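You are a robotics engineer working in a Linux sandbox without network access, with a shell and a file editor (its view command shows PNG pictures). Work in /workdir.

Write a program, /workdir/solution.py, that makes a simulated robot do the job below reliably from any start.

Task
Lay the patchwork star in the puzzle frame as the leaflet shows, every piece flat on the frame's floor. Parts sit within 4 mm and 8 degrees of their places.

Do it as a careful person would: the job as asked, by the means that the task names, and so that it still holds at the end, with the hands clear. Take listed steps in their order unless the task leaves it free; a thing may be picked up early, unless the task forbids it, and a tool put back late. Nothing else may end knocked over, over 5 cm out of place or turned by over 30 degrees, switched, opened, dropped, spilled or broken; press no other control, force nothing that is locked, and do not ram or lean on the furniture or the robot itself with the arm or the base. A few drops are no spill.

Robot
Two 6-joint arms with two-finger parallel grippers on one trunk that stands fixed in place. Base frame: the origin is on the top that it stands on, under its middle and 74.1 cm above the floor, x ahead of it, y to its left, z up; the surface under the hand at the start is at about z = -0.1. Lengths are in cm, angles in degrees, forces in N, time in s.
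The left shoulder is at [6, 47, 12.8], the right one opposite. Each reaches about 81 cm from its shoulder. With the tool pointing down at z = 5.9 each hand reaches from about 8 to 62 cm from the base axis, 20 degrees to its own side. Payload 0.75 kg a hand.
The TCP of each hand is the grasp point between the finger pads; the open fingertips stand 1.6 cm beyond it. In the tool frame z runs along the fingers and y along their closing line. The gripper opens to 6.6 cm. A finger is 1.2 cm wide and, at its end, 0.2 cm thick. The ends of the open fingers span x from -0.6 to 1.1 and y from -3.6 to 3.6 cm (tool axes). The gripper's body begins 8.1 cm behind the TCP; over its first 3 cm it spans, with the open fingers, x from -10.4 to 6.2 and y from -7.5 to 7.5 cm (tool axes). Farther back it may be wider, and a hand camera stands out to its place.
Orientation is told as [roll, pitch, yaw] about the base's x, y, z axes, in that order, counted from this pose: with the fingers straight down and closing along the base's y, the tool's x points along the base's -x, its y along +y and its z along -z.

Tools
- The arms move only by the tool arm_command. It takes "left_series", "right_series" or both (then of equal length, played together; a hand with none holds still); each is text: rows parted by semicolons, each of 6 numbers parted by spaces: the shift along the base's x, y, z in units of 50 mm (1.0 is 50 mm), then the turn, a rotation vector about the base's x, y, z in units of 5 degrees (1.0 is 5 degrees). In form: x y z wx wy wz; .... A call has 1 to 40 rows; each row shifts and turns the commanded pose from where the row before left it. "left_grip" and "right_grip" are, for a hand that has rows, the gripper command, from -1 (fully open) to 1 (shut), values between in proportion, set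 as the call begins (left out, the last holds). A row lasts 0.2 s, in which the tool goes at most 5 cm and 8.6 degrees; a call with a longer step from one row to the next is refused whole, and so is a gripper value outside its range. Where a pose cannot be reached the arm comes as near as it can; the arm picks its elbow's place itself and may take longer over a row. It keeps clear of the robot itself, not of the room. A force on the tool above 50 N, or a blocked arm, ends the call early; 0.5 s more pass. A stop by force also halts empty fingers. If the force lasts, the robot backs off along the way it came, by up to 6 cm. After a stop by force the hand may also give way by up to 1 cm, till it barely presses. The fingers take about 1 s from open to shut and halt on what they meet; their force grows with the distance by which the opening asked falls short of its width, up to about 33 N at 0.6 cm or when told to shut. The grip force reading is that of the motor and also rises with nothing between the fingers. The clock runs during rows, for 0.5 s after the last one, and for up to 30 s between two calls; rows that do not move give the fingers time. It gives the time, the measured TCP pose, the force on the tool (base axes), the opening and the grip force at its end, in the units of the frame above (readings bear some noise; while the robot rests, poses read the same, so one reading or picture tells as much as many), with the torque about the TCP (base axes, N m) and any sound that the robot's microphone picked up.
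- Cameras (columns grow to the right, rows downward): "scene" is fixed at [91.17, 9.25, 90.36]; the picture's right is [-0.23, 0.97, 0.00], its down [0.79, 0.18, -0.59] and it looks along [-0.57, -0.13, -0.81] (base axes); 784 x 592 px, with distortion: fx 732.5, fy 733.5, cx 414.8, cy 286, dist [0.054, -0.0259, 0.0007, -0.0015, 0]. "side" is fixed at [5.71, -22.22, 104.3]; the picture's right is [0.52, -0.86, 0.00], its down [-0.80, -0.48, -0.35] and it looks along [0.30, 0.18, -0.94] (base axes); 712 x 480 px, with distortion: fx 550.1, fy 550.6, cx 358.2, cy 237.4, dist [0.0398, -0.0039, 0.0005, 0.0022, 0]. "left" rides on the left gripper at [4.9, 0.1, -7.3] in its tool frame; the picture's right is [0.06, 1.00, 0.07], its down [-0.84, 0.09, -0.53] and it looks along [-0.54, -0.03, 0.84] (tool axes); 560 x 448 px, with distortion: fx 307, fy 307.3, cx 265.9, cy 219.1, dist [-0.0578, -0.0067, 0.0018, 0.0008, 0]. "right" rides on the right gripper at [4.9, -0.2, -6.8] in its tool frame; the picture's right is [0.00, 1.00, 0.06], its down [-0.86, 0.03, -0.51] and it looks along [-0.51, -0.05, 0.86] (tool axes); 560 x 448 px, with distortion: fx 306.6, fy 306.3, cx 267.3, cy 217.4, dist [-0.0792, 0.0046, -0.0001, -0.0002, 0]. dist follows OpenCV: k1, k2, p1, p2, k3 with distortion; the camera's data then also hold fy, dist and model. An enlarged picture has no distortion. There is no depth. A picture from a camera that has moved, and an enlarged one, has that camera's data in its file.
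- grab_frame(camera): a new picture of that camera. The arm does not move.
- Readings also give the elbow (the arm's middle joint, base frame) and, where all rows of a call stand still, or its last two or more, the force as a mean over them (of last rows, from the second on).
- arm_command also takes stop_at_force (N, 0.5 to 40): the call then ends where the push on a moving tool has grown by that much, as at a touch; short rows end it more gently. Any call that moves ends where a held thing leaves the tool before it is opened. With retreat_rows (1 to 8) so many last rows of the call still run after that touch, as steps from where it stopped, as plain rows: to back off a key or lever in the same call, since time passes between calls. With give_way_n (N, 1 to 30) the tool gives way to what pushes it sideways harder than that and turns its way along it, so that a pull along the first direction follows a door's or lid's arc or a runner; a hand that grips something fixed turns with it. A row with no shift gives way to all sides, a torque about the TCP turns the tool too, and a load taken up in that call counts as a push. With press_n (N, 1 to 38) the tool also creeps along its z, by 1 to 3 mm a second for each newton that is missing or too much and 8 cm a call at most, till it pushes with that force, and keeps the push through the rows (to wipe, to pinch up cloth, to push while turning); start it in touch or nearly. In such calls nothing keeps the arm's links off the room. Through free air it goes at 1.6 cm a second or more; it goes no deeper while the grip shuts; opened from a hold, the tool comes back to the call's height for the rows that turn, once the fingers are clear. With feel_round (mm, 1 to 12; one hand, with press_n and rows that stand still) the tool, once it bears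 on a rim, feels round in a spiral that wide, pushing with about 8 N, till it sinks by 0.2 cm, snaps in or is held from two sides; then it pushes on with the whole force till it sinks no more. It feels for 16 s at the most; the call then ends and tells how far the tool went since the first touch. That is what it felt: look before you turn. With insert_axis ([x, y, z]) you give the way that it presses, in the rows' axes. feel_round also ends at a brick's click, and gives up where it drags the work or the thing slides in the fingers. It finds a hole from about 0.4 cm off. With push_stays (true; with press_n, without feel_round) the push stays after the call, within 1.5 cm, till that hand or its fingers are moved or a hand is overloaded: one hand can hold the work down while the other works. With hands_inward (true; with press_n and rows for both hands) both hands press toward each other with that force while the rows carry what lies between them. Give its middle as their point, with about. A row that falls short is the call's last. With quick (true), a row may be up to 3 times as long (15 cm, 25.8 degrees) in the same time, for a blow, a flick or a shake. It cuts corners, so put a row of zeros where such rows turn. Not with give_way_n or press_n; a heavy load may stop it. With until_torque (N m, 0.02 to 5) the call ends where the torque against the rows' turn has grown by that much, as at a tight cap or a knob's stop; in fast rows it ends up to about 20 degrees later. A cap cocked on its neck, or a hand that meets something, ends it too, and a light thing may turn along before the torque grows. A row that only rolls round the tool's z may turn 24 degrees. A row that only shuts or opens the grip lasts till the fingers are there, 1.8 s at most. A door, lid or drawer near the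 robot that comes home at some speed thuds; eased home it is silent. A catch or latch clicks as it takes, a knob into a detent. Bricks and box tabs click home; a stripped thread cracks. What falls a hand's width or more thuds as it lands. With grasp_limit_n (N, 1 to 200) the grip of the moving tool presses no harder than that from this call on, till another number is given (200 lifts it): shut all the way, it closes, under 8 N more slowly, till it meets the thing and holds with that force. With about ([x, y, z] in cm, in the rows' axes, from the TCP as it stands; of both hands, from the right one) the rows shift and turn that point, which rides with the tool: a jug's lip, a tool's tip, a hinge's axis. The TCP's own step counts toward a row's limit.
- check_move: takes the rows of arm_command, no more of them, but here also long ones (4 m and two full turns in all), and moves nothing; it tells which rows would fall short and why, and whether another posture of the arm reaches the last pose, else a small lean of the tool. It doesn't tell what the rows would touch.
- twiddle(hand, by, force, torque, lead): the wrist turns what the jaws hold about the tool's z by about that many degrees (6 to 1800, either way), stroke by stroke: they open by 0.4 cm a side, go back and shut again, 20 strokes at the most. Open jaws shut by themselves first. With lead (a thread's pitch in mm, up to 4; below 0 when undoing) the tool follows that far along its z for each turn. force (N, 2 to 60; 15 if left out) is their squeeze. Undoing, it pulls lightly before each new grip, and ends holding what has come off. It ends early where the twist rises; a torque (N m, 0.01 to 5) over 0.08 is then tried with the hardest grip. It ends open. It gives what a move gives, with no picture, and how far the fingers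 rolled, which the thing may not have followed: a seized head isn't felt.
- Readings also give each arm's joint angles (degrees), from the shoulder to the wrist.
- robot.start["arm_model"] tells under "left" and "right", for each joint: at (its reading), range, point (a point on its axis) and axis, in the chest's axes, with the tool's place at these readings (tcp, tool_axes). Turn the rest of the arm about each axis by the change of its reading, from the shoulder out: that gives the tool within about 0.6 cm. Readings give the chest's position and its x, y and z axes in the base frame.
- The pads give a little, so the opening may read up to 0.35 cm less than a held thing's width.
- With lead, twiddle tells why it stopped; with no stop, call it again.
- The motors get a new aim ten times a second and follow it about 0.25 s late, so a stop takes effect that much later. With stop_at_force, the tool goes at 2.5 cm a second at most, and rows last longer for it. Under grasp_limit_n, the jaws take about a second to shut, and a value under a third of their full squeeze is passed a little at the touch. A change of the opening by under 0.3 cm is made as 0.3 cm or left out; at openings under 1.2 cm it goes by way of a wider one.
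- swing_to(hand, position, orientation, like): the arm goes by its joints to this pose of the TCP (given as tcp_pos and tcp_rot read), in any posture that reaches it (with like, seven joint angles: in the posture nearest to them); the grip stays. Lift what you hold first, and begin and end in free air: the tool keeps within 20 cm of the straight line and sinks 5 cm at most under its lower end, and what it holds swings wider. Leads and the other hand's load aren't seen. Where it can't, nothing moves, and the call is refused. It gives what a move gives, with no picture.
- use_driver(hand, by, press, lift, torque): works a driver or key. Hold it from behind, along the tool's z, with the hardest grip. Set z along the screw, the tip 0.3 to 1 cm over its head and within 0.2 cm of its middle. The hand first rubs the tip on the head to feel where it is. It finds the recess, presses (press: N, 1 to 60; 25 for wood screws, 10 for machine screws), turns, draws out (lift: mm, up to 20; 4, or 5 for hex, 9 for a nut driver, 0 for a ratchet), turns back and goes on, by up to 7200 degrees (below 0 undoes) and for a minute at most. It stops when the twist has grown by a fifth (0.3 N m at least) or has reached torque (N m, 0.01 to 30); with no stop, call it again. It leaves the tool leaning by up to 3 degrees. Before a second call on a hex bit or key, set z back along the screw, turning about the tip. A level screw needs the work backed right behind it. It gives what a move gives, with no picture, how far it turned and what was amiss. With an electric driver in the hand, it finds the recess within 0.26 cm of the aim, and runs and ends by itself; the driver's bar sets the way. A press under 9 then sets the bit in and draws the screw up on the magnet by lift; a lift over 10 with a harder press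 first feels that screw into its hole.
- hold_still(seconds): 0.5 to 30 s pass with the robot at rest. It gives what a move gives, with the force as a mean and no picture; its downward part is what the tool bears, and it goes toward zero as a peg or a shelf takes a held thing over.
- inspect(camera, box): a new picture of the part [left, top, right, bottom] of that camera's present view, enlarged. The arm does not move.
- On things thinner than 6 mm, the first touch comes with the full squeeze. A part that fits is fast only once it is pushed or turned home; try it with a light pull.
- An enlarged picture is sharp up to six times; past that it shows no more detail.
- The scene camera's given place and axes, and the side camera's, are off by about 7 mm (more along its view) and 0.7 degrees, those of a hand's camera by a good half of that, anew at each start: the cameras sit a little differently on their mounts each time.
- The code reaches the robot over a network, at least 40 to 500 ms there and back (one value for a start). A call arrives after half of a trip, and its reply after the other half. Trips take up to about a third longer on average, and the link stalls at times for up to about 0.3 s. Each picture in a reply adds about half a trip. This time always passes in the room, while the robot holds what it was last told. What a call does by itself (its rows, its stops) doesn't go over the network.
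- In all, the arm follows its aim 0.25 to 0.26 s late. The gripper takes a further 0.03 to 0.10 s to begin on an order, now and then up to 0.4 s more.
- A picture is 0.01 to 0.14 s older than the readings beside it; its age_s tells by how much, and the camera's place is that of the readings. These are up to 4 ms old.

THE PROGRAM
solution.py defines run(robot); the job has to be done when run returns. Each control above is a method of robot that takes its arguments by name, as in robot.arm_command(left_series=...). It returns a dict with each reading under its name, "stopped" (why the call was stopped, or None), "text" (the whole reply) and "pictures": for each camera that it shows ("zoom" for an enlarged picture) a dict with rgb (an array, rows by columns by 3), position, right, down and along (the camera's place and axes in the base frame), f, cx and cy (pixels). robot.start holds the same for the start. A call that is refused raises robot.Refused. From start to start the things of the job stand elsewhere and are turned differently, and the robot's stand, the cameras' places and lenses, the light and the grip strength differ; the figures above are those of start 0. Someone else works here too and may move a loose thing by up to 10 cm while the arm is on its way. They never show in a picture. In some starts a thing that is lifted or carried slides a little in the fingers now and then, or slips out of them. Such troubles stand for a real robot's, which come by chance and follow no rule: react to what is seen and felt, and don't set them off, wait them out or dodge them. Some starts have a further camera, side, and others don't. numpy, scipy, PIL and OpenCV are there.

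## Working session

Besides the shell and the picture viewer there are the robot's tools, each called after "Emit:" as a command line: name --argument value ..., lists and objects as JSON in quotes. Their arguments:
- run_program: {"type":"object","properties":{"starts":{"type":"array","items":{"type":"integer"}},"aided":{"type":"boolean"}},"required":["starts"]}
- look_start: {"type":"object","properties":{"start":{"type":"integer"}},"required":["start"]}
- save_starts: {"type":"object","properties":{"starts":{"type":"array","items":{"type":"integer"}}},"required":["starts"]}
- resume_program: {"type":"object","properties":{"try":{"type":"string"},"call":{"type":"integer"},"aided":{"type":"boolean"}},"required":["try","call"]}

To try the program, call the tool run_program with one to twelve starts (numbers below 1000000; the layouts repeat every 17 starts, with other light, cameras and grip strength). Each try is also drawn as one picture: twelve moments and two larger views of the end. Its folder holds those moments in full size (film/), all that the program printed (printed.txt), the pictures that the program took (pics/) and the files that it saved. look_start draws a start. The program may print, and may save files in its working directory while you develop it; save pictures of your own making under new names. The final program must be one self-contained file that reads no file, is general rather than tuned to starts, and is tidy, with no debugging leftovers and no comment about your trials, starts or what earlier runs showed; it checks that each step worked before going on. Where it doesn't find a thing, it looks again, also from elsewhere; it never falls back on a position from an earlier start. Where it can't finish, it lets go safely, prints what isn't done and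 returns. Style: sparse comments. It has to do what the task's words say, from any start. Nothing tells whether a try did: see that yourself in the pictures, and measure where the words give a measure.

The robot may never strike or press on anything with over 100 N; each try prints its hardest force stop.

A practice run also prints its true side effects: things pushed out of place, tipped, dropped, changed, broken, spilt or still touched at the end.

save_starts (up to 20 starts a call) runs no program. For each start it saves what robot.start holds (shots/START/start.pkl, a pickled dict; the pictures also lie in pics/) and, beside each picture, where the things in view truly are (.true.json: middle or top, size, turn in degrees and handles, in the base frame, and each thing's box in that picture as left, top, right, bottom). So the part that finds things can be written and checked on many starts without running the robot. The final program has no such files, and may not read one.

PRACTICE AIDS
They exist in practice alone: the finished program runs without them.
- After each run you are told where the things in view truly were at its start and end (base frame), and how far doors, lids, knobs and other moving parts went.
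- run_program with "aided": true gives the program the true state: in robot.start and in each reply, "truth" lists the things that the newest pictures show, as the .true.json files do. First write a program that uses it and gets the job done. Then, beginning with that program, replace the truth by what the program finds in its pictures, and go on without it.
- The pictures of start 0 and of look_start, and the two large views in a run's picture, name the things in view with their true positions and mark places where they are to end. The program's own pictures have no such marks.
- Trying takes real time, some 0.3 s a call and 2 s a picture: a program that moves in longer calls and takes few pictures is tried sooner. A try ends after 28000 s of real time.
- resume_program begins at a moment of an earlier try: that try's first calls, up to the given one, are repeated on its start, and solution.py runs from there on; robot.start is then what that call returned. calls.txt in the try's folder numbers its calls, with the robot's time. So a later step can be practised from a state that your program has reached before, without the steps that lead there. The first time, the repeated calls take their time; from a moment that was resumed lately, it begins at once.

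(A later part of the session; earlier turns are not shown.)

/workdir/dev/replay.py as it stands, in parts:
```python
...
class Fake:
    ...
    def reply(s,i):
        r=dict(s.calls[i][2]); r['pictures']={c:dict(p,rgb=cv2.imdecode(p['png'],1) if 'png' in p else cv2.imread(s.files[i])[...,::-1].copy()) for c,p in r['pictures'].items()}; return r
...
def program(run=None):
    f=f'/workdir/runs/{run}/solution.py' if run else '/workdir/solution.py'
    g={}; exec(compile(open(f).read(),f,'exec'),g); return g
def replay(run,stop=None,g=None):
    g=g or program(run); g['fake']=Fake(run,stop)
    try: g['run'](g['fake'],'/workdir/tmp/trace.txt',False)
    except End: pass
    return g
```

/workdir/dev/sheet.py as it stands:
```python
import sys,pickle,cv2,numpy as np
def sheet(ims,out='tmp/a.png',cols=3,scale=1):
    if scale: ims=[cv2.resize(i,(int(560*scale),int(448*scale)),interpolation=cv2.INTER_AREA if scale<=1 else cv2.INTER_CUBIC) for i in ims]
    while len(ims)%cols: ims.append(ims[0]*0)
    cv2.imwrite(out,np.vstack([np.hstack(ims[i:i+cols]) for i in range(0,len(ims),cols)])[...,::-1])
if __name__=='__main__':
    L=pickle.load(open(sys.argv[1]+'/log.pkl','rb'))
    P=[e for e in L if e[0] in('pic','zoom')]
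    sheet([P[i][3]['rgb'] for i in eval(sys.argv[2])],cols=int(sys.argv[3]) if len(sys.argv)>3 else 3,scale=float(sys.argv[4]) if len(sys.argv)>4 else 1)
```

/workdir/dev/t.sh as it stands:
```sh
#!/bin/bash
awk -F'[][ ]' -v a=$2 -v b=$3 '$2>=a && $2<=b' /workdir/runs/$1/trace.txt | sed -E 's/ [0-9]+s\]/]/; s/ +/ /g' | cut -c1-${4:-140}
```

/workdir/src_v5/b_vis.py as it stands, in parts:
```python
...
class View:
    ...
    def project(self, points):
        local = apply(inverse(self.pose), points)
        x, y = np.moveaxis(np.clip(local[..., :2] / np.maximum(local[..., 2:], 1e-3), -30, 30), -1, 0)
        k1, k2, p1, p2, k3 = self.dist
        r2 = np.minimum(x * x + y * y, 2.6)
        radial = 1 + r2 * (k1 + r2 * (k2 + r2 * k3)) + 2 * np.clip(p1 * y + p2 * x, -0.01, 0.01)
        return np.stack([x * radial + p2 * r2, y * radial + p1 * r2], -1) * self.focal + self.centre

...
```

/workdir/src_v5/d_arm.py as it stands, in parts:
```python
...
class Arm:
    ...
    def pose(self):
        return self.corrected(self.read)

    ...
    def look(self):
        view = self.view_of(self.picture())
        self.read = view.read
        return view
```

```bash
cd /workdir && dev/t.sh 025_start41 729 860 150 | cut -c1-140 | head -60; grep "TAKE yellow" runs/025_start41/trace.txt | cut -d' ' -f1,5,19- | tr '\n' ';'; dev/t.sh 025_start41 3790 3860 140 | tail -22
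```

```text
[729] TAKE yellow right (44.25 -24.33 0.48 y66 t0.1) -> (26.35 6.72 1.53 y98 t0.0) slot 16 cost 0.64 yaw -50 lean 10 
[733] piece sup 1.00 n102 sides 4 all 1.00 n102 [-0.2 -0.2 0.2 0.1 0. 0.1]
[734] settle True 1 [-0.6 -0.5 -2.2 0.3 0. -0.1] [-0.3, 0.2, 1.4]
[738] settle True 4 [-0.5 -0.4 0.2 -0.1 -0.2 0.1] [-1.1, 0.4, 0.5]
[740] piece sup 1.00 n104 sides 4 all 1.00 n104 [ 0.1 0.4 0.1 -0. 0. 0.3]
[740] held 1.12 knob [ 1. -0.2 -0.4] axis [-10. 0.4]
[744] inhand all 0.99 [ 0.6 0.4 -0.2 -0.1 -0.6 0.1] knob [ 1.8 0.2 -0.6] axis [-9.5 0.2]
[744] frame r True sup 1.00 n50 sides 3 all 0.98 n233 [ 0.3 -0.6 0.3 0.1 0.1 -0.1] cell 4.337 (26.34 6.73 1.34 y9 t0.0)
[745] settle True 1 [-0.3 0.9 -1.5 -0.5 0.5 -0.1] [1.2, 1.9, 0.9]
[747] inhand all 0.97 [ 0. 0.1 -0.1 0.1 -0. -0. ] knob [ 1.8 0.3 -0.8] axis [-9.4 0.3]
[747] frame r True sup 1.00 n25 sides 2 all 1.00 n237 [-0.1 -0. -0.1 0. 0. -0. ] cell 4.337 (26.34 6.73 1.34 y9 t0.0)
[747] HOLE 1.4
[760] settle True 13 [ 0.4 -0.1 -0.6 0.2 -0.1 -0.1] [-1.7, -4.3, -1.5]
[764] settle True 3 [-0.2 0.3 -7.3 0.4 -0.1 -0. ] [0.0, 0.8, -0.2]
[765] inhand all 0.99 [-0.6 -0.1 -0. 0.3 -1. 0.8] knob [ 1.4 0.2 -0.8] axis [-8.4 0.4]
[765] frame r True sup 1.00 n18 sides 2 all 0.99 n277 [ 0.2 0.1 -0. 0. 0.1 0. ] cell 4.337 (26.34 6.73 1.34 y9 t0.0)
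[765] BLOCKED
[769] settle True 4 [-0.9 -1.4 0.4 -0.5 0.5 -0.1] [-0.4, 3.6, -1.8]
[770] inhand all 0.97 [ 0. -0. 0. 0. -0.2 0.1] knob [ 1.5 0.2 -0.8] axis [-8.3 0.4]
[770] frame r True sup 1.00 n22 sides 2 all 0.99 n297 [-0. -0. 0.1 0. 0. 0. ] cell 4.337 (26.34 6.73 1.34 y9 t0.0)
[772] settle True 2 [ 0.2 0.2 -0.8 -0.3 0.4 -0. ] [-0.6, -1.5, -0.4]
[774] settle True 1 [-0.1 -1.5 -6.4 -0.5 0.4 -0.1] [-0.9, -2.1, 7.0]
[775] inhand all 1.00 [-0.2 0.1 -0.1 -0.3 -0.5 0.2] knob [ 1.3 0.2 -0.9] axis [-7.8 0.1]
[775] frame r True sup 1.00 n17 sides 2 all 0.97 n298 [ 0. -0. -0.1 0. 0. 0. ] cell 4.337 (26.34 6.73 1.34 y8 t0.0)
[775] BLOCKED
[778] settle True 3 [ 0.9 -1.3 -1.1 -0.3 -0. -0.2] [-1.8, -4.0, -0.7]
[779] inhand all 0.98 [-0.1 0. -0. -0.2 -0.7 -0.1] knob [ 1.4 0.2 -1. ] axis [-7.1 -0. ]
[779] frame r True sup 1.00 n24 sides 2 all 0.98 n273 [ 0.1 -0.1 -0.2 0. -0. 0. ] cell 4.337 (26.34 6.74 1.34 y8 t0.0)
[781] settle True 2 [ 0.1 0.3 0.7 -0.5 0.2 0. ] [-0.7, -0.5, 0.7]
[783] settle True 1 [-0.5 -0.9 -6.5 -0.8 0.3 0.1] [-1.0, -1.4, 8.6]
[784] inhand all 1.00 [-0.1 0. -0. -0.2 -0.2 0.2] knob [ 1.3 0.2 -1. ] axis [-7. -0.3]
[784] frame r True sup 1.00 n17 sides 2 all 0.98 n295 [ 0.1 0.1 0.1 0. -0. -0. ] cell 4.337 (26.33 6.73 1.34 y8 t0.0)
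[784] BLOCKED
[787] settle True 3 [-0.8 1. 1.6 0.4 -0.2 -0.2] [-0.3, 0.5, -0.8]
[788] inhand all 1.00 [-0.1 -0. 0. -0.1 -0.6 0. ] knob [ 1.3 0.2 -1. ] axis [-6.4 -0.4]
[788] frame r True sup 0.95 n20 sides 2 all 0.99 n257 [-0. -0.2 0.3 0. 0. -0. ] cell 4.337 (26.34 6.73 1.34 y9 t0.0)
[804] settle True 16 [-0.4 -0. 0.7 -0.5 0.4 0.1] [-1.4, -3.9, -0.9]
[807] settle True 2 [ 0.1 -1.5 -6.3 -0.7 0.3 0.2] [-0.4, -1.7, 6.3]
[808] inhand all 1.00 [-0.2 0.1 -0.2 -0.3 -0.2 0.8] knob [ 1.2 0.2 -1.2] axis [-6.2 -0.8]
[808] frame r True sup 1.00 n16 sides 2 all 0.99 n295 [-0. -0.1 -0. 0. 0. -0. ] cell 4.337 (26.34 6.74 1.34 y9 t0.0)
[808] BLOCKED
[811] settle True 3 [-0.3 0. 0.5 -0.3 0.2 -0.2] [-0.9, -2.2, 0.7]
[812] inhand all 1.00 [-0. -0.1 0.1 -0.1 -0.4 -0.1] knob [ 1.3 0.1 -1.1] axis [-5.8 -0.9]
[812] frame r True sup 1.00 n20 sides 2 all 1.00 n267 [ 0. 0. 0.1 -0. -0. 0. ] cell 4.337 (26.34 6.74 1.34 y9 t0.0)
[815] settle True 3 [-0.5 0.1 0.6 -0.4 0.4 0.1] [0.0, -1.9, 2.3]
[817] settle True 1 [-0.5 -1. -6.4 -0.6 0.4 0.1] [-1.3, -4.7, 10.2]
[818] inhand all 1.00 [-0.2 0.1 -0.2 -0.3 -0.4 0. ] knob [ 1.2 0.2 -1.3] axis [-5.4 -1.2]
[818] frame r True sup 0.89 n18 sides 1 all 0.98 n298 [ 0.1 -0.1 -0.2 0. 0. 0. ] cell 4.337 (26.33 6.74 1.34 y9 t0.0)
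[818] BLOCKED
[822] settle True 4 [-0.6 -0.2 0. -0.2 0.1 0.2] [-2.5, -6.2, -1.0]
[823] inhand all 1.00 [-0.1 -0.2 0.1 0.1 -0.6 -0.1] knob [ 1.2 0. -1.2] axis [-4.8 -1.1]
[823] frame r True sup 1.00 n19 sides 2 all 0.99 n268 [ 0. -0. 0.3 0. 0. 0. ] cell 4.337 (26.33 6.74 1.34 y8 t0.0)
[831] settle True 8 [ 0.3 -0.3 0.3 -0.5 0.2 -0.1] [0.5, 0.5, 1.9]
[833] settle True 1 [-0.4 -0.5 -4.8 -0.6 -0. -0. ] [-2.2, -4.2, 9.7]
[834] inhand all 0.99 [-0.6 0.5 -0.5 -0.6 -1.2 -0.7] knob [ 0.9 0.4 -1.7] axis [-3.5 -1.6]
[834] frame r True sup 0.94 n16 sides 1 all 0.99 n297 [-0.2 0.1 0.2 0. 0. -0. ] cell 4.337 (26.33 6.73 1.34 y8 t0.0)
[834] BLOCKED
[837] settle True 3 [-1.2 0.6 0.5 -0.6 0.5 0.2] [-2.5, -5.4, -1.0]
[838] inhand all 1.00 [-0.2 -0.4 -0.1 0.5 -1.6 -0.3] knob [ 1. 0.1 -1.8] axis [-1.9 -1.1]
[838] frame r True sup 0.94 n18 sides 1 all 0.99 n258 [ 0. -0.1 -0.2 -0. 0. -0. ] cell 4.337 (26.34 6.74 1.34 y9 t0.0)
[729 right cost 0.64 yaw -50 lean 10 ;[1099 right cost 0.63 yaw -50 lean 10 ;[1421 right cost 0.63 yaw -40 lean 10 ;[1738 right cost 0.64 yaw -50 lean 10 ;[1998 right cost 0.63 yaw -50 lean 10 ;[2362 right cost 0.64 yaw -50 lean 10 ;[2744 right cost 0.64 yaw -50 lean 10 ;[3150 right cost 0.64 yaw -170 lean -10 ;[3189 right cost 0.64 yaw 10 lean -10 ;[3333 left cost 0.01 yaw 60 lean 0 ;[3638 left cost 0.01 yaw 60 lean 0 ;[3821] frame l True sup 0.98 n123 sides 5 all 0.99 n626 [-0.1 0.2 -0.2 -0.2 -0.2 -0.1] cell 4.335 (26.25 6.65 1.39 y8 t0.0)
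[3823] frame l True sup 0.99 n103 sides 4 all 0.99 n642 [-0. -0.1 0.3 -0. 0.1 0. ] cell 4.335 (26.25 6.65 1.39 y8 t0.0)
[3825] frame l True sup 0.97 n99 sides 3 all 0.99 n689 [-0.1 -0.2 -0.2 0.1 0.1 0.1] cell 4.334 (26.26 6.65 1.39 y8 t0.0)
[3825] INSPECT False [1.2, 0.9, 0.9, 2.2, 1.2, 0.9, 1.8, 2.3, 1.7, 1.3, 2.4, 1.1, 1.5, 1.3, 2.3, None, 0.8]
[3827] frame l True sup 0.98 n125 sides 5 all 0.99 n639 [-0. 0. 0.2 -0.1 -0.2 -0.1] cell 4.335 (26.26 6.65 1.40 y8 t0.0)
[3829] frame l True sup 1.00 n104 sides 4 all 0.99 n638 [-0. 0. -0. -0. 0.1 0. ] cell 4.335 (26.26 6.65 1.40 y8 t0.0)
[3831] frame l True sup 0.98 n99 sides 3 all 0.99 n689 [-0.1 0. -0.1 0.2 0.1 0.1] cell 4.334 (26.26 6.66 1.40 y8 t0.0)
[3831] INSPECT False [1.2, 0.9, 0.9, 2.2, 1.2, 0.9, 1.8, 2.3, 1.8, 1.3, 2.4, 1.0, 1.5, 1.3, 2.3, None, 0.8]
[3833] frame l True sup 0.99 n125 sides 5 all 0.99 n637 [ 0. -0.1 -0.3 -0.2 -0.1 -0.1] cell 4.335 (26.26 6.65 1.40 y8 t0.0)
[3835] frame l True sup 1.00 n104 sides 4 all 0.99 n645 [ 0.1 0.3 0.4 -0.1 0. 0. ] cell 4.334 (26.26 6.65 1.40 y8 t0.0)
[3837] frame l True sup 0.97 n100 sides 3 all 0.99 n691 [-0.1 -0.2 -0.4 0.2 0.1 0.1] cell 4.334 (26.26 6.66 1.40 y8 t0.0)
[3837] INSPECT False [1.2, 0.9, 0.9, 2.2, 1.3, 0.9, 1.8, 2.3, 1.8, 1.3, 2.4, 1.0, 1.6, 1.3, 2.3, None, 0.8]
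[3839] frame l True sup 0.98 n124 sides 5 all 0.99 n628 [-0.1 0.1 0.3 -0.1 -0.1 -0.1] cell 4.334 (26.26 6.65 1.40 y8 t0.0)
[3841] frame l True sup 1.00 n104 sides 4 all 0.99 n639 [0.1 0.1 0.1 0. 0. 0. ] cell 4.334 (26.27 6.65 1.40 y8 t0.0)
[3843] frame l True sup 0.97 n100 sides 3 all 0.99 n684 [ 0. -0.1 -0.3 0.1 0.1 0.1] cell 4.334 (26.26 6.65 1.40 y8 t0.0)
[3843] INSPECT False [1.2, 0.9, 0.9, 2.2, 1.3, 0.9, 1.9, 2.3, 1.8, 1.3, 2.5, 1.1, 1.6, 1.3, 2.3, None, 0.8]
[3845] frame l True sup 0.98 n125 sides 5 all 0.99 n639 [-0.2 0.2 0.3 -0.1 -0.1 -0.1] cell 4.335 (26.27 6.65 1.40 y8 t0.0)
[3847] frame l True sup 0.99 n105 sides 4 all 0.99 n649 [ 0.2 -0. -0.1 0. 0. 0. ] cell 4.335 (26.27 6.65 1.40 y8 t0.0)
[3849] frame l True sup 0.96 n100 sides 3 all 0.98 n688 [-0. -0.2 -0.1 0.1 0.1 0.1] cell 4.335 (26.26 6.65 1.40 y8 t0.0)
[3852] frame l True sup 1.00 n110 sides 3 all 0.99 n621 [ 0.1 -0.1 -0. 0. 0. -0. ] cell 4.335 (26.26 6.65 1.40 y8 t0.0)
[3852] INSPECT True [1.2, 1.3, 1.1, 2.2, 1.2, 1.0, 1.8, 2.3, 1.7, 1.5, 2.5, 1.1, 1.6, 1.4, 2.2, 3.4, 0.9]
[3854] real 9287 cpu 159 pics 584
```

```bash
cd /workdir/dev && cat show.py; grep "white" ../runs/025_start39/trace.txt | head -5; grep " seat" ../runs/025_start39/trace.txt ../runs/025_start41/trace.txt
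```

```text
"""show.py RUN call [call ...] : draws the fits made on the pictures of those calls"""
import sys
from replay import *
from sheet import sheet
def collect(run,calls,g=None):
    g=g or program(run); old=g['fit']; got={}
    def fit(view,spreads,others,cell,*a,**k):
        r=old(view,spreads,others,cell,*a,**k); i=g['fake'].i
        if i in calls:
            if i not in got: got[i]=np.clip(view.rgb,0,255).astype(np.uint8).copy()
            im=got[i]; m=(view.clear>0.5).astype(np.uint8); im[(m-cv2.erode(m,np.ones((3,3))))>0]=(255,0,255)
            for b,e in r[0].items():
                if e.count:
                    for p,ok in zip(view.project(g['apply'](b.pose,e.local*cell)),e.good):
                        cv2.circle(im,tuple(int(v) for v in np.round(p*16)),12,(0,255,255) if ok else (255,0,0),-1,cv2.LINE_AA,4)
        return r
    g['fit']=fit; replay(run,max(calls),g); ims=[]
    for c in calls:
        im=got[c] if c in got else next(iter(g['fake'].reply(c-1)['pictures'].values()))['rgb']
        cv2.putText(im,str(c),(5,440),0,.6,(255,255,0),1,cv2.LINE_AA); ims.append(im)
    return g,ims
def room_image(job):
    r=job.planner.room; im=np.zeros(r.table.shape+(3,),np.uint8); im[r.depth<-1]=(70,70,70); im[r.low]=(140,140,140); im[r.table]=(0,170,0); im[r.depth>0]//=2; im[r.depth>0,0]+=90
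    for b in [job.scene.frame]+job.scene.pieces:
        cv2.polylines(im,[((b.footprint(job.scene.cell)-r.grid.low)/r.grid.step)[:,::-1].astype(np.int32)],True,(255,255,255))
    out=np.zeros((448,560,3),np.uint8); out[:im.shape[0],:im.shape[1]]=im[::-1,::-1]; return out
if __name__=='__main__':
    calls=[int(c) for c in sys.argv[2:] if c.isdigit()]; g,ims=collect(sys.argv[1],calls,program() if 'new' in sys.argv else None)
    if 'room' in sys.argv: ims.append(room_image(g['_G']['job']))
    sheet(ims,'../tmp/a.png',cols=min(3,len(ims)) if len(ims)!=4 else 2,scale=1 if len(ims)>2 else 1.4)
[59 158s]     white (26.19 -38.55 0.98 y55 t0.0) 
[59 158s]     white (26.78 -53.13 0.97 y114 t0.0) 
[59 158s]     white (11.64 -31.06 0.74 y-51 t0.1) 
[239 483s] SEARCH white deque([], maxlen=2)
[314 666s] TROUBLE a white piece is not to be found
../runs/025_start39/trace.txt:[59 158s] left seat [ 0.16  0.04 -0.32] [ 0.   -0.01  0.06] [-0.72  0.74 -0.17  3.29 -0.24 -2.26]
../runs/025_start39/trace.txt:[59 158s] right seat [-0.1   0.24 -0.46] [ 0.   -0.05  0.05] [ 1.17  0.33  0.21 -6.39  0.05 -1.51]
../runs/025_start41/trace.txt:[58 192s] left seat [ 0.22  0.1  -0.52] [0.   0.   0.08] [-0.09  0.32  0.22  2.01 -0.48 -2.31]
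../runs/025_start41/trace.txt:[58 192s] right seat [-0.08  0.1  -0.42] [0.   0.06 0.14] [ 0.89  0.61 -0.33 -3.81 -1.24 -0.98]
```

```bash
cd /workdir/dev && rm -f ../tmp/a.png; python show.py 025_start41 727 740 747 765; grep "LAID\|TROUBLE\|NEW\|GONE\|LOCATE" ../runs/025_start41/trace.txt | tail -22 | cut -c1-130
```

```text
[2208 4020s] TROUBLE the piece does not go down into its place
[2346 4232s] TROUBLE the piece does not go down into its place
[2360 4265s] LAID yellow moved [-0.  -0.1 -1.6 -0.  -0.6 -0.2] off [358.98  11.25   0.25  31.57] from aim 359.0 clear 232.0 open 1
[2489 4463s] TROUBLE the piece does not go down into its place
[2606 4638s] TROUBLE the piece does not go down into its place
[2728 4830s] TROUBLE the piece does not go down into its place
[2742 4864s] LAID yellow moved [ 0.6  0.5 -1.   0.2 -0.6 -0. ] off [359.87  11.1    0.21  31.13] from aim 359.9 clear 232.8 open 1
[2875 5063s] TROUBLE the piece does not go down into its place
[3001 5251s] TROUBLE the place is out of reach with this grip
[3134 5454s] TROUBLE the piece does not go down into its place
[3148 5488s] LAID yellow moved [ 0.3  0.5 -0.8  0.  -0.3 -0.1] off [359.84  10.68   0.18  30.95] from aim 359.8 clear 232.6 open 1
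[3164 5522s] TROUBLE the right arm was stopped: stopped in row 6 (right hand): the held thing left the tool; the commanded pose is
[3179 5565s]   LOCATE yellow [ 44.   -26.47   0.78] (43.78 -24.67 0.48 y-26 t1.6) q 0.53 0.98 298 
[3187 5590s]   LOCATE yellow [ 44.28 -26.17   0.78] (43.78 -24.55 0.52 y-117 t1.2) q 0.56 0.98 310 
[3263 5719s] TROUBLE the place is out of reach with this grip
[3328 5835s] LAID yellow moved [ 1.  -0.1  0.6  6.7  1.  -0.5] off [1.78 5.07 7.15 0.01] from aim 1.8 clear -84.6 open 1 known 17 
[3422 5994s] TROUBLE the piece does not go down into its place
[3555 6217s] TROUBLE the piece does not go down into its place
[3622 6318s] TROUBLE the piece does not go down into its place
[3636 6359s] LAID yellow moved [ 0.6  0.4  0.1 -0.5 -1.   0.2] off [1.11 6.06 7.32 0.11] from aim 1.1 clear -84.8 open 1 known 17 
[3719 6484s] TROUBLE the piece does not go down into its place
[3809 6639s] LAID yellow moved [ 1.9 -0.3 -1.2 -1.2 -0.7  0.3] off [1.12 0.25 0.09 0.11] from aim 1.1 clear -85.2 open 0 known 17 
```

View /workdir/tmp/a.png

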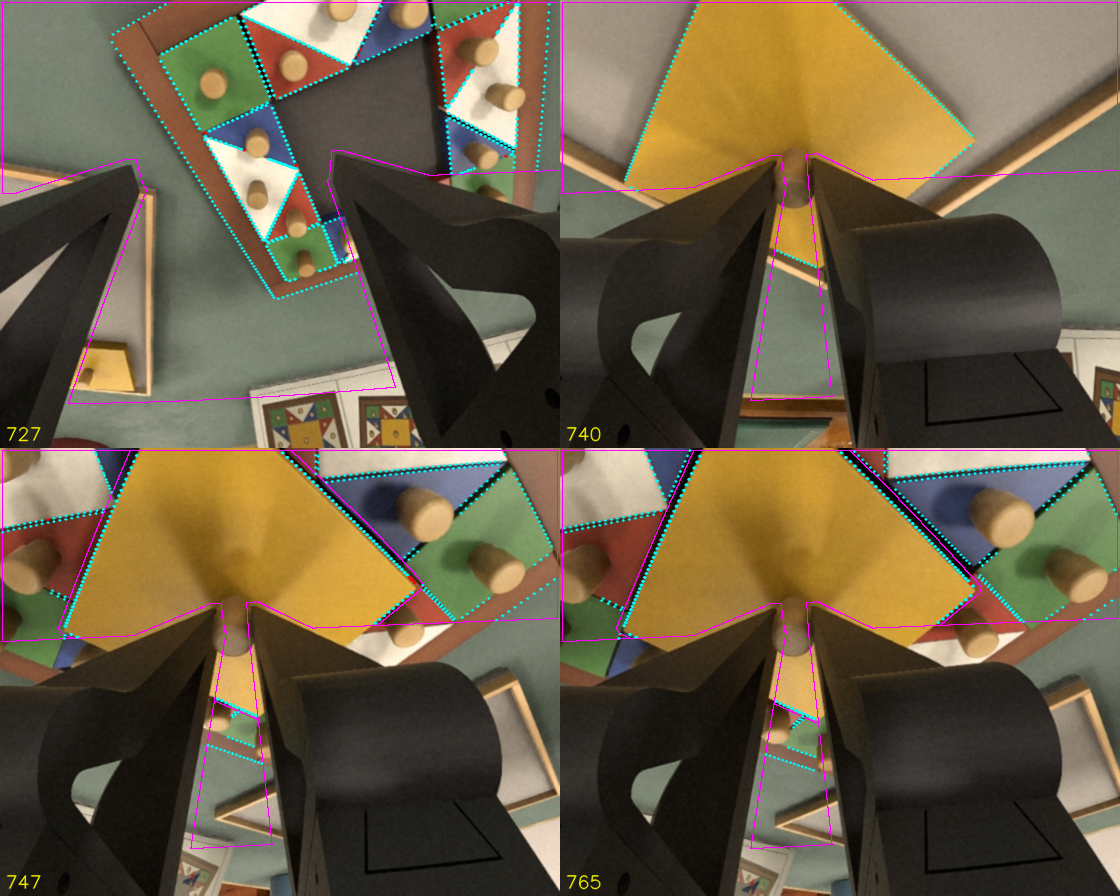

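```bash
cd /workdir/dev && rm -f ../tmp/a.png; python - <<'E'
from replay import *
from sheet import sheet
f=Fake('025_start41'); ims=[]
print([i+1 for i in f.files if 835<i<850 or 3325<i<3340 or 3634<i<3645])
for c in (694,3328,3636,3809):
    im=next(iter(f.reply(c-1)['pictures'].values()))['rgb'][:300].copy(); cv2.putText(im,str(c),(5,290),0,.6,(255,255,0),1); ims.append(im)
sheet(ims,'../tmp/a.png',cols=2,scale=0)
a=cv2.imread('../tmp/a.png'); cv2.imwrite('../tmp/a.png',cv2.resize(a,None,fx=1.5,fy=1.5,interpolation=cv2.INTER_CUBIC))
E
grep "INSPECT" ../runs/025_start41/trace.txt | head -2; dev=1; ./t.sh 025_start41 3809 3815 140
```

```text
[838, 842, 845, 847, 3328, 3333, 3336, 3636, 3638, 3641]
[3813 6651s] INSPECT False [1.2, 0.8, 0.9, 2.1, 1.1, 0.9, 1.7, 2.3, 1.6, 1.1, 2.4, 1.0, 1.3, 1.3, 2.4, None, 1.0]
[3819 6667s] INSPECT False [1.2, 0.8, 0.9, 1.8, 1.2, 0.9, 1.8, 2.2, 1.7, 1.2, 2.4, 1.0, 1.5, 1.3, 2.3, None, 0.9]
[3809] frame l True sup 0.99 n164 sides 6 all 0.98 n853 [-0.4 0.2 -0.1 0.1 0. 0. ] cell 4.335 (26.23 6.66 1.40 y8 t0.0)
[3809] LAID yellow moved [ 1.9 -0.3 -1.2 -1.2 -0.7 0.3] off [1.12 0.25 0.09 0.11] from aim 1.1 clear -85.2 open 0 known 17 frame 
[3811] frame l True sup 1.00 n105 sides 4 all 0.99 n645 [-0.3 0.1 0.4 0. 0. -0.1] cell 4.335 (26.24 6.66 1.39 y8 t0.0)
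[3813] frame l True sup 0.98 n99 sides 3 all 0.99 n689 [-0.3 0.1 -0.2 0.1 -0. 0.1] cell 4.334 (26.25 6.66 1.40 y8 t0.0)
[3813] INSPECT False [1.2, 0.8, 0.9, 2.1, 1.1, 0.9, 1.7, 2.3, 1.6, 1.1, 2.4, 1.0, 1.3, 1.3, 2.4, None, 1.0]
[3815] frame l True sup 0.98 n124 sides 5 all 0.99 n640 [ 0.1 -0. -0. -0.2 -0.2 -0.1] cell 4.334 (26.25 6.66 1.40 y8 t0.0)
```

View /workdir/tmp/a.png

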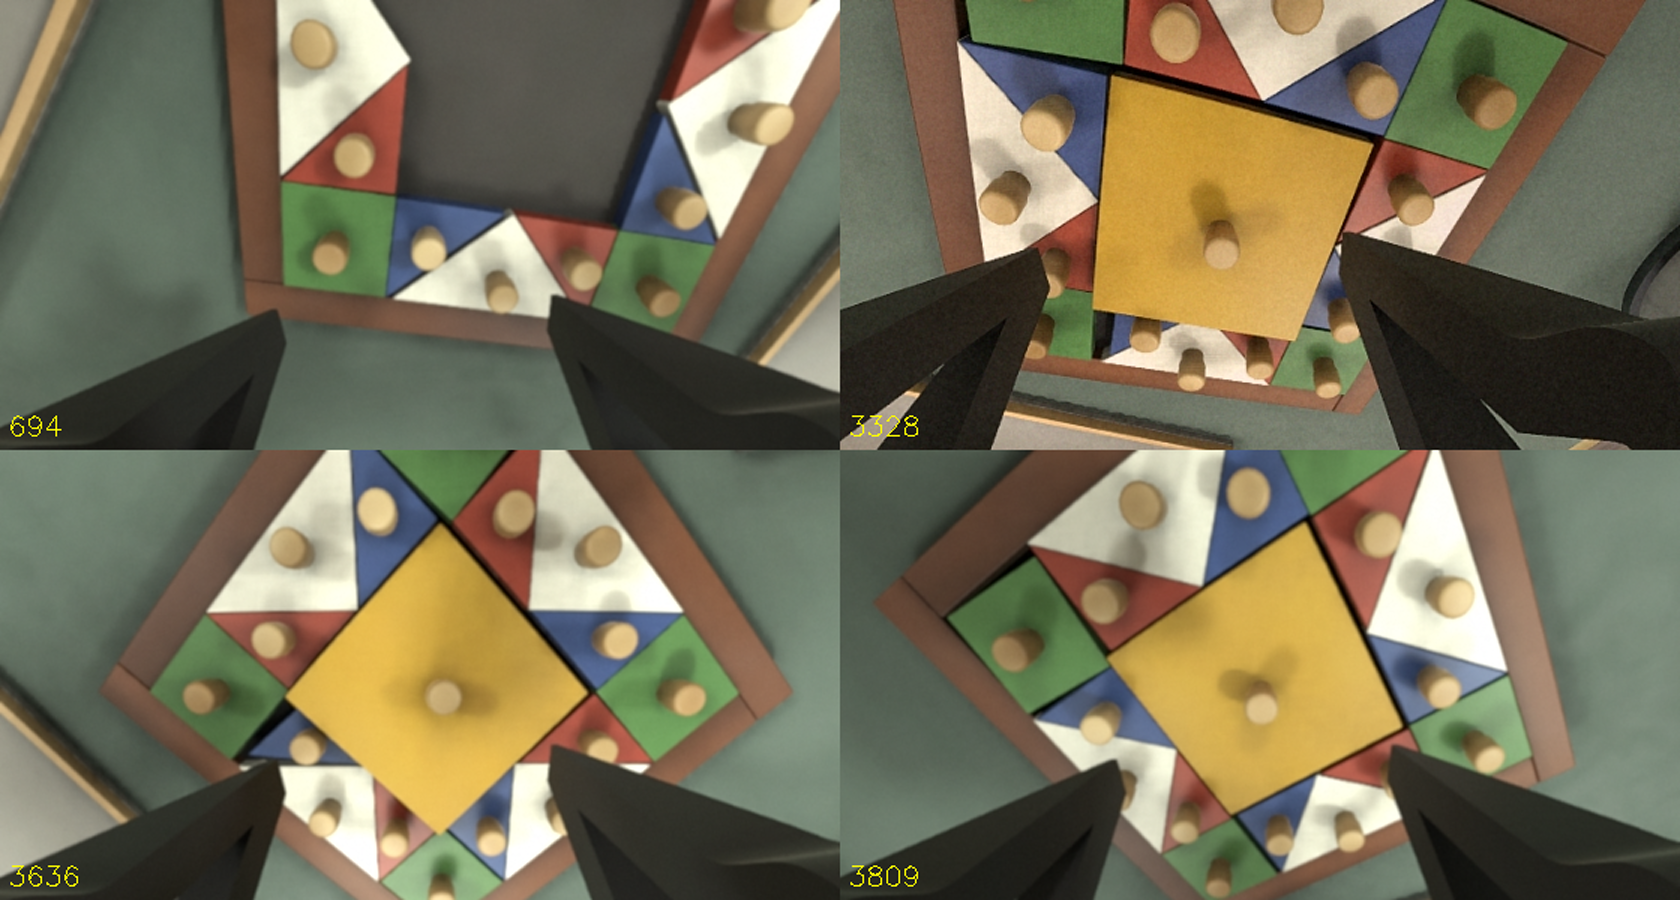

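```bash
cd /workdir/dev && ./t.sh 025_start41 694 729 130; rm -f ../tmp/a.png; cat > watch.py <<'E'
"""watch.py RUN from to x y [half]: rectified crops of a place (at the laid pieces' height) in each picture"""
import sys
from replay import *
from sheet import sheet
run=sys.argv[1]; a,b,x,y=map(float,sys.argv[2:6]); h=float(sys.argv[6]) if len(sys.argv)>6 else 6
g=program(run); look=g['Arm'].look; V=[]
def lk(s):
    v=look(s)
    if g['fake'].i>=a: V.append((g['fake'].i,v,g['_G']['job'].scene.frame.pose[2,3]+0.2))
    return v
g['Arm'].look=lk; replay(run,int(b)+1,g); ims=[]
for i,v,z in V:
    G=g['Grid']((x-h,y-h),(x+h,y+h),h/140).points[::-1,::-1]; P=np.dstack([G,np.full(G.shape[:2],z)]); px=v.project(P).astype(np.float32)
    im=cv2.remap(v.rgb,px,None,cv2.INTER_CUBIC).clip(0,255).astype(np.uint8); cv2.putText(im,str(i),(3,15),0,.5,(255,255,0),1)
    if im[100:180,100:180].mean()>15: ims.append(im)
sheet(ims,'../tmp/a.png',cols=min(5,len(ims)),scale=0)
E
python watch.py 025_start41 694 845 31.5 4.8
```

```text
[694] frame l True sup 1.00 n95 sides 3 all 0.98 n459 [-0.3 0.2 -0. 0. -0. -0. ] cell 4.337 (26.36 6.83 1.34 y8 t0.0)
[694] LAID blue moved [ 0.1 -0.5 -1.5 0.1 -0.1 -0.1] off [2.17 0.01 0. 0.06] from aim 1.2 clear 1.9 open 2 known 17 frame 
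[697] TAKE blue right (32.75 -33.85 0.51 y-176 t0.0) -> (24.34 0.69 1.53 y-82 t0.0) slot 14 cost 0.44 yaw 60 lean 0 
[701] piece sup 0.98 n48 sides 3 all 0.98 n48 [-0.4 -0.3 -1.1 -0. -0. 0.3]
[702] settle True 1 [-0.4 0.7 -1.7 0.3 -1.3 0.1] [-0.4, 1.0, 0.9]
[704] settle True 2 [-1.1 -0.3 -0.6 -0.2 0. -0.1] [-0.1, 0.2, 1.4]
[706] piece sup 0.97 n36 sides 2 all 0.97 n36 [ 1.9 -0. -0. -0. 0. -0.2]
[706] held 1.12 knob [-0.9 0.9 0.3] axis [0.6 0.1]
[710] inhand all 0.97 [-0.1 -0.2 -0.2 -0. 0.1 8.6] knob [-1.1 0.7 0.2] axis [0.5 0.2]
[710] frame r True sup 1.00 n49 sides 2 all 1.00 n297 [ 0.6 -0.1 -0.3 -0.1 -0.1 -0.1] cell 4.336 (26.34 6.84 1.35 y8 t0.0)
[712] settle True 2 [-0.7 0.5 -0.7 0.4 0.1 -0.2] [0.1, -0.6, 0.9]
[714] inhand all 1.00 [-0. -0.1 -0.1 0. -0. 0.2] knob [-1.1 0.6 0.1] axis [0.5 0.2]
[714] frame r True sup 1.00 n43 sides 1 all 0.99 n360 [ 0.1 0.2 0.2 -0.1 -0.1 0. ] cell 4.336 (26.34 6.83 1.35 y8 t0.0)
[714] gap 3.4
[716] settle True 2 [ 0.4 -0.9 -0.6 -0. -0. -0. ] [0.2, -2.4, 0.1]
[718] settle True 1 [ 0.4 -0.1 -0.1 0.9 -0.1 0.1] [-0.6, -1.9, 0.6]
[722] settle True 4 [ 0.4 -0.2 0.6 1.3 -0.6 -0.1] [2.2, 6.9, 0.2]
[722] settle True 0 [ 0.4 -0.2 -0.1 1.3 -0.6 -0.1] [2.2, 6.9, 0.2]
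[724] settle True 0 [-0.1 1.1 1.2 0.5 -0.1 0.4] [0.5, 0.8, -2.0]
[727] frame r True sup 1.00 n117 sides 4 all 0.99 n598 [-0. 1.4 -0. 0.2 -0.1 0. ] cell 4.337 (26.35 6.72 1.34 y8 t0.0)
[727] LAID blue moved [ 1. -0.9 -1.1 1.3 -0.6 -0.3] off [2.02 0.04 0.02 0.19] from aim 0.2 clear 2.6 open 1 known 17 frame 
[729] TAKE yellow right (44.25 -24.33 0.48 y66 t0.1) -> (26.35 6.72 1.53 y98 t0.0) slot 16 cost 0.64 yaw -50 lean 10 
```

View /workdir/tmp/a.png

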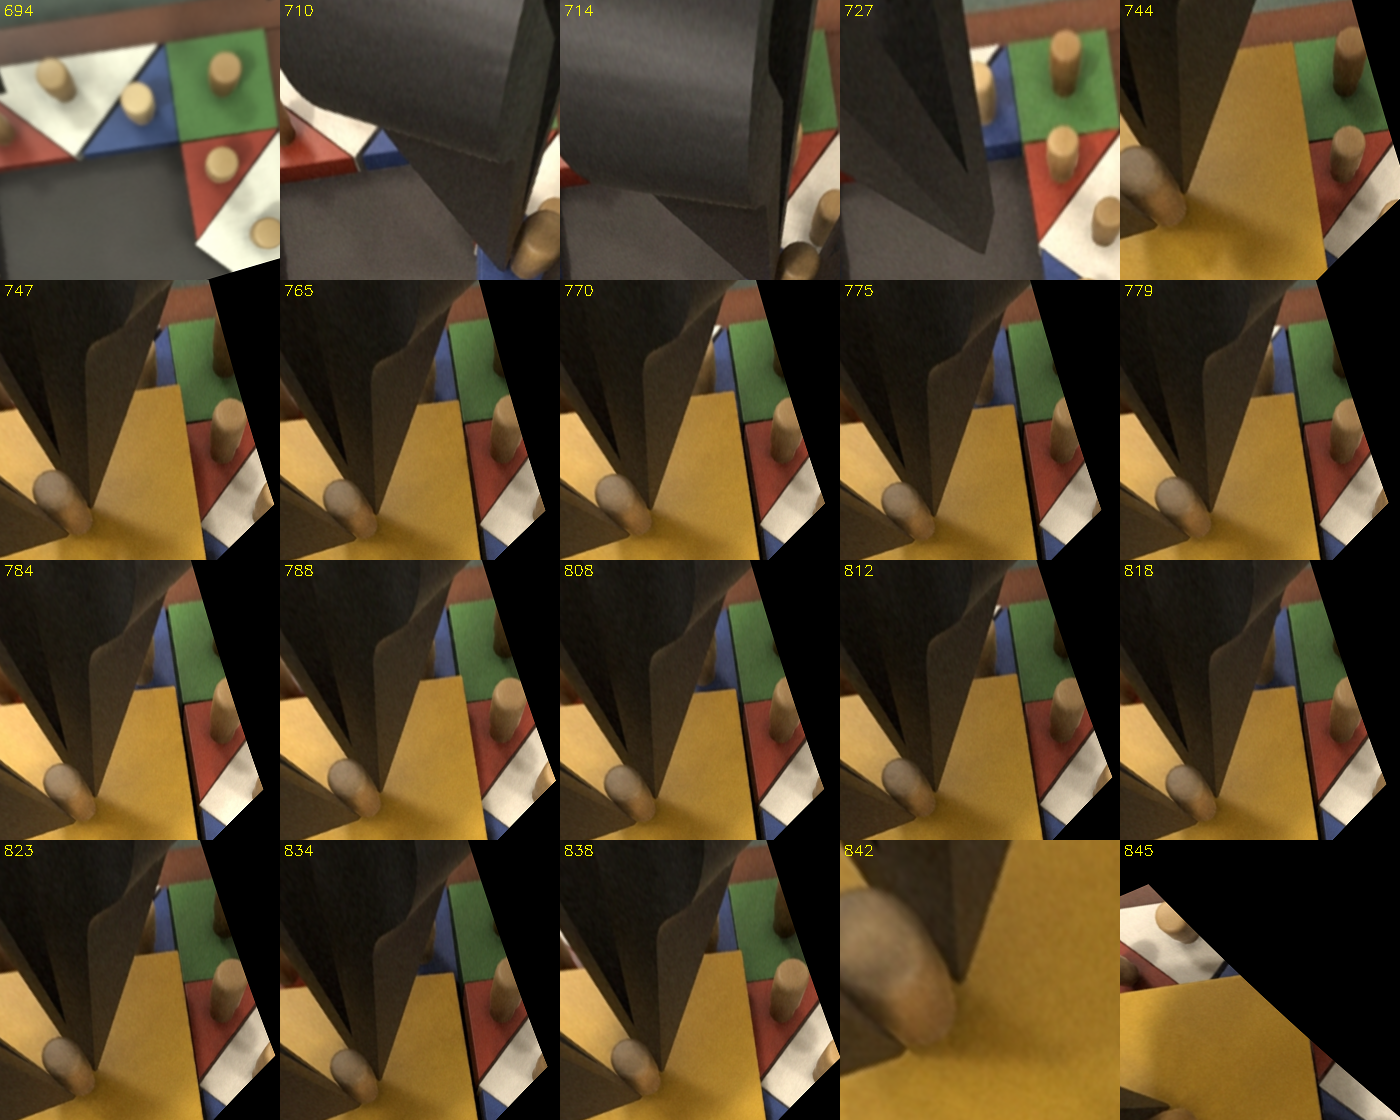

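```bash
cd /workdir; ls; ls runs | tail -15; wc -l src/*.py; cat dev/build.sh
```

```text
dev
pics
runs
shots
solution.py
src
src_v1
src_v2
src_v3
src_v4
src_v5
start0
tmp
022_start21
023_start23
024_start24
025_start38
025_start39
025_start40
025_start41
025_start42
025_start43
025_start44
025_start45
025_start46
025_start47
025_start48
025_start49
  194 src/a_geo.py
  236 src/b_vis.py
  241 src/c_find.py
  279 src/d_arm.py
  228 src/e_scene.py
  201 src/f_plan.py
  397 src/g_job.py
 1776 total
#!/bin/bash
# build.sh [final] | build.sh dev "extra python"
cd /workdir
cat src/*.py > solution.py
if [ "$1" != final ]; then
python - "$2" <<'PY'
import sys
t=open('/workdir/dev/trace_tail.py').read().replace("exec(open('/workdir/dev/hooks.py').read())",open('/workdir/dev/hooks.py').read())
open('/workdir/solution.py','a').write(t+sys.argv[1]+'\n')
PY
fi
python -c "import solution" && wc -l solution.py; rm -rf __pycache__
```

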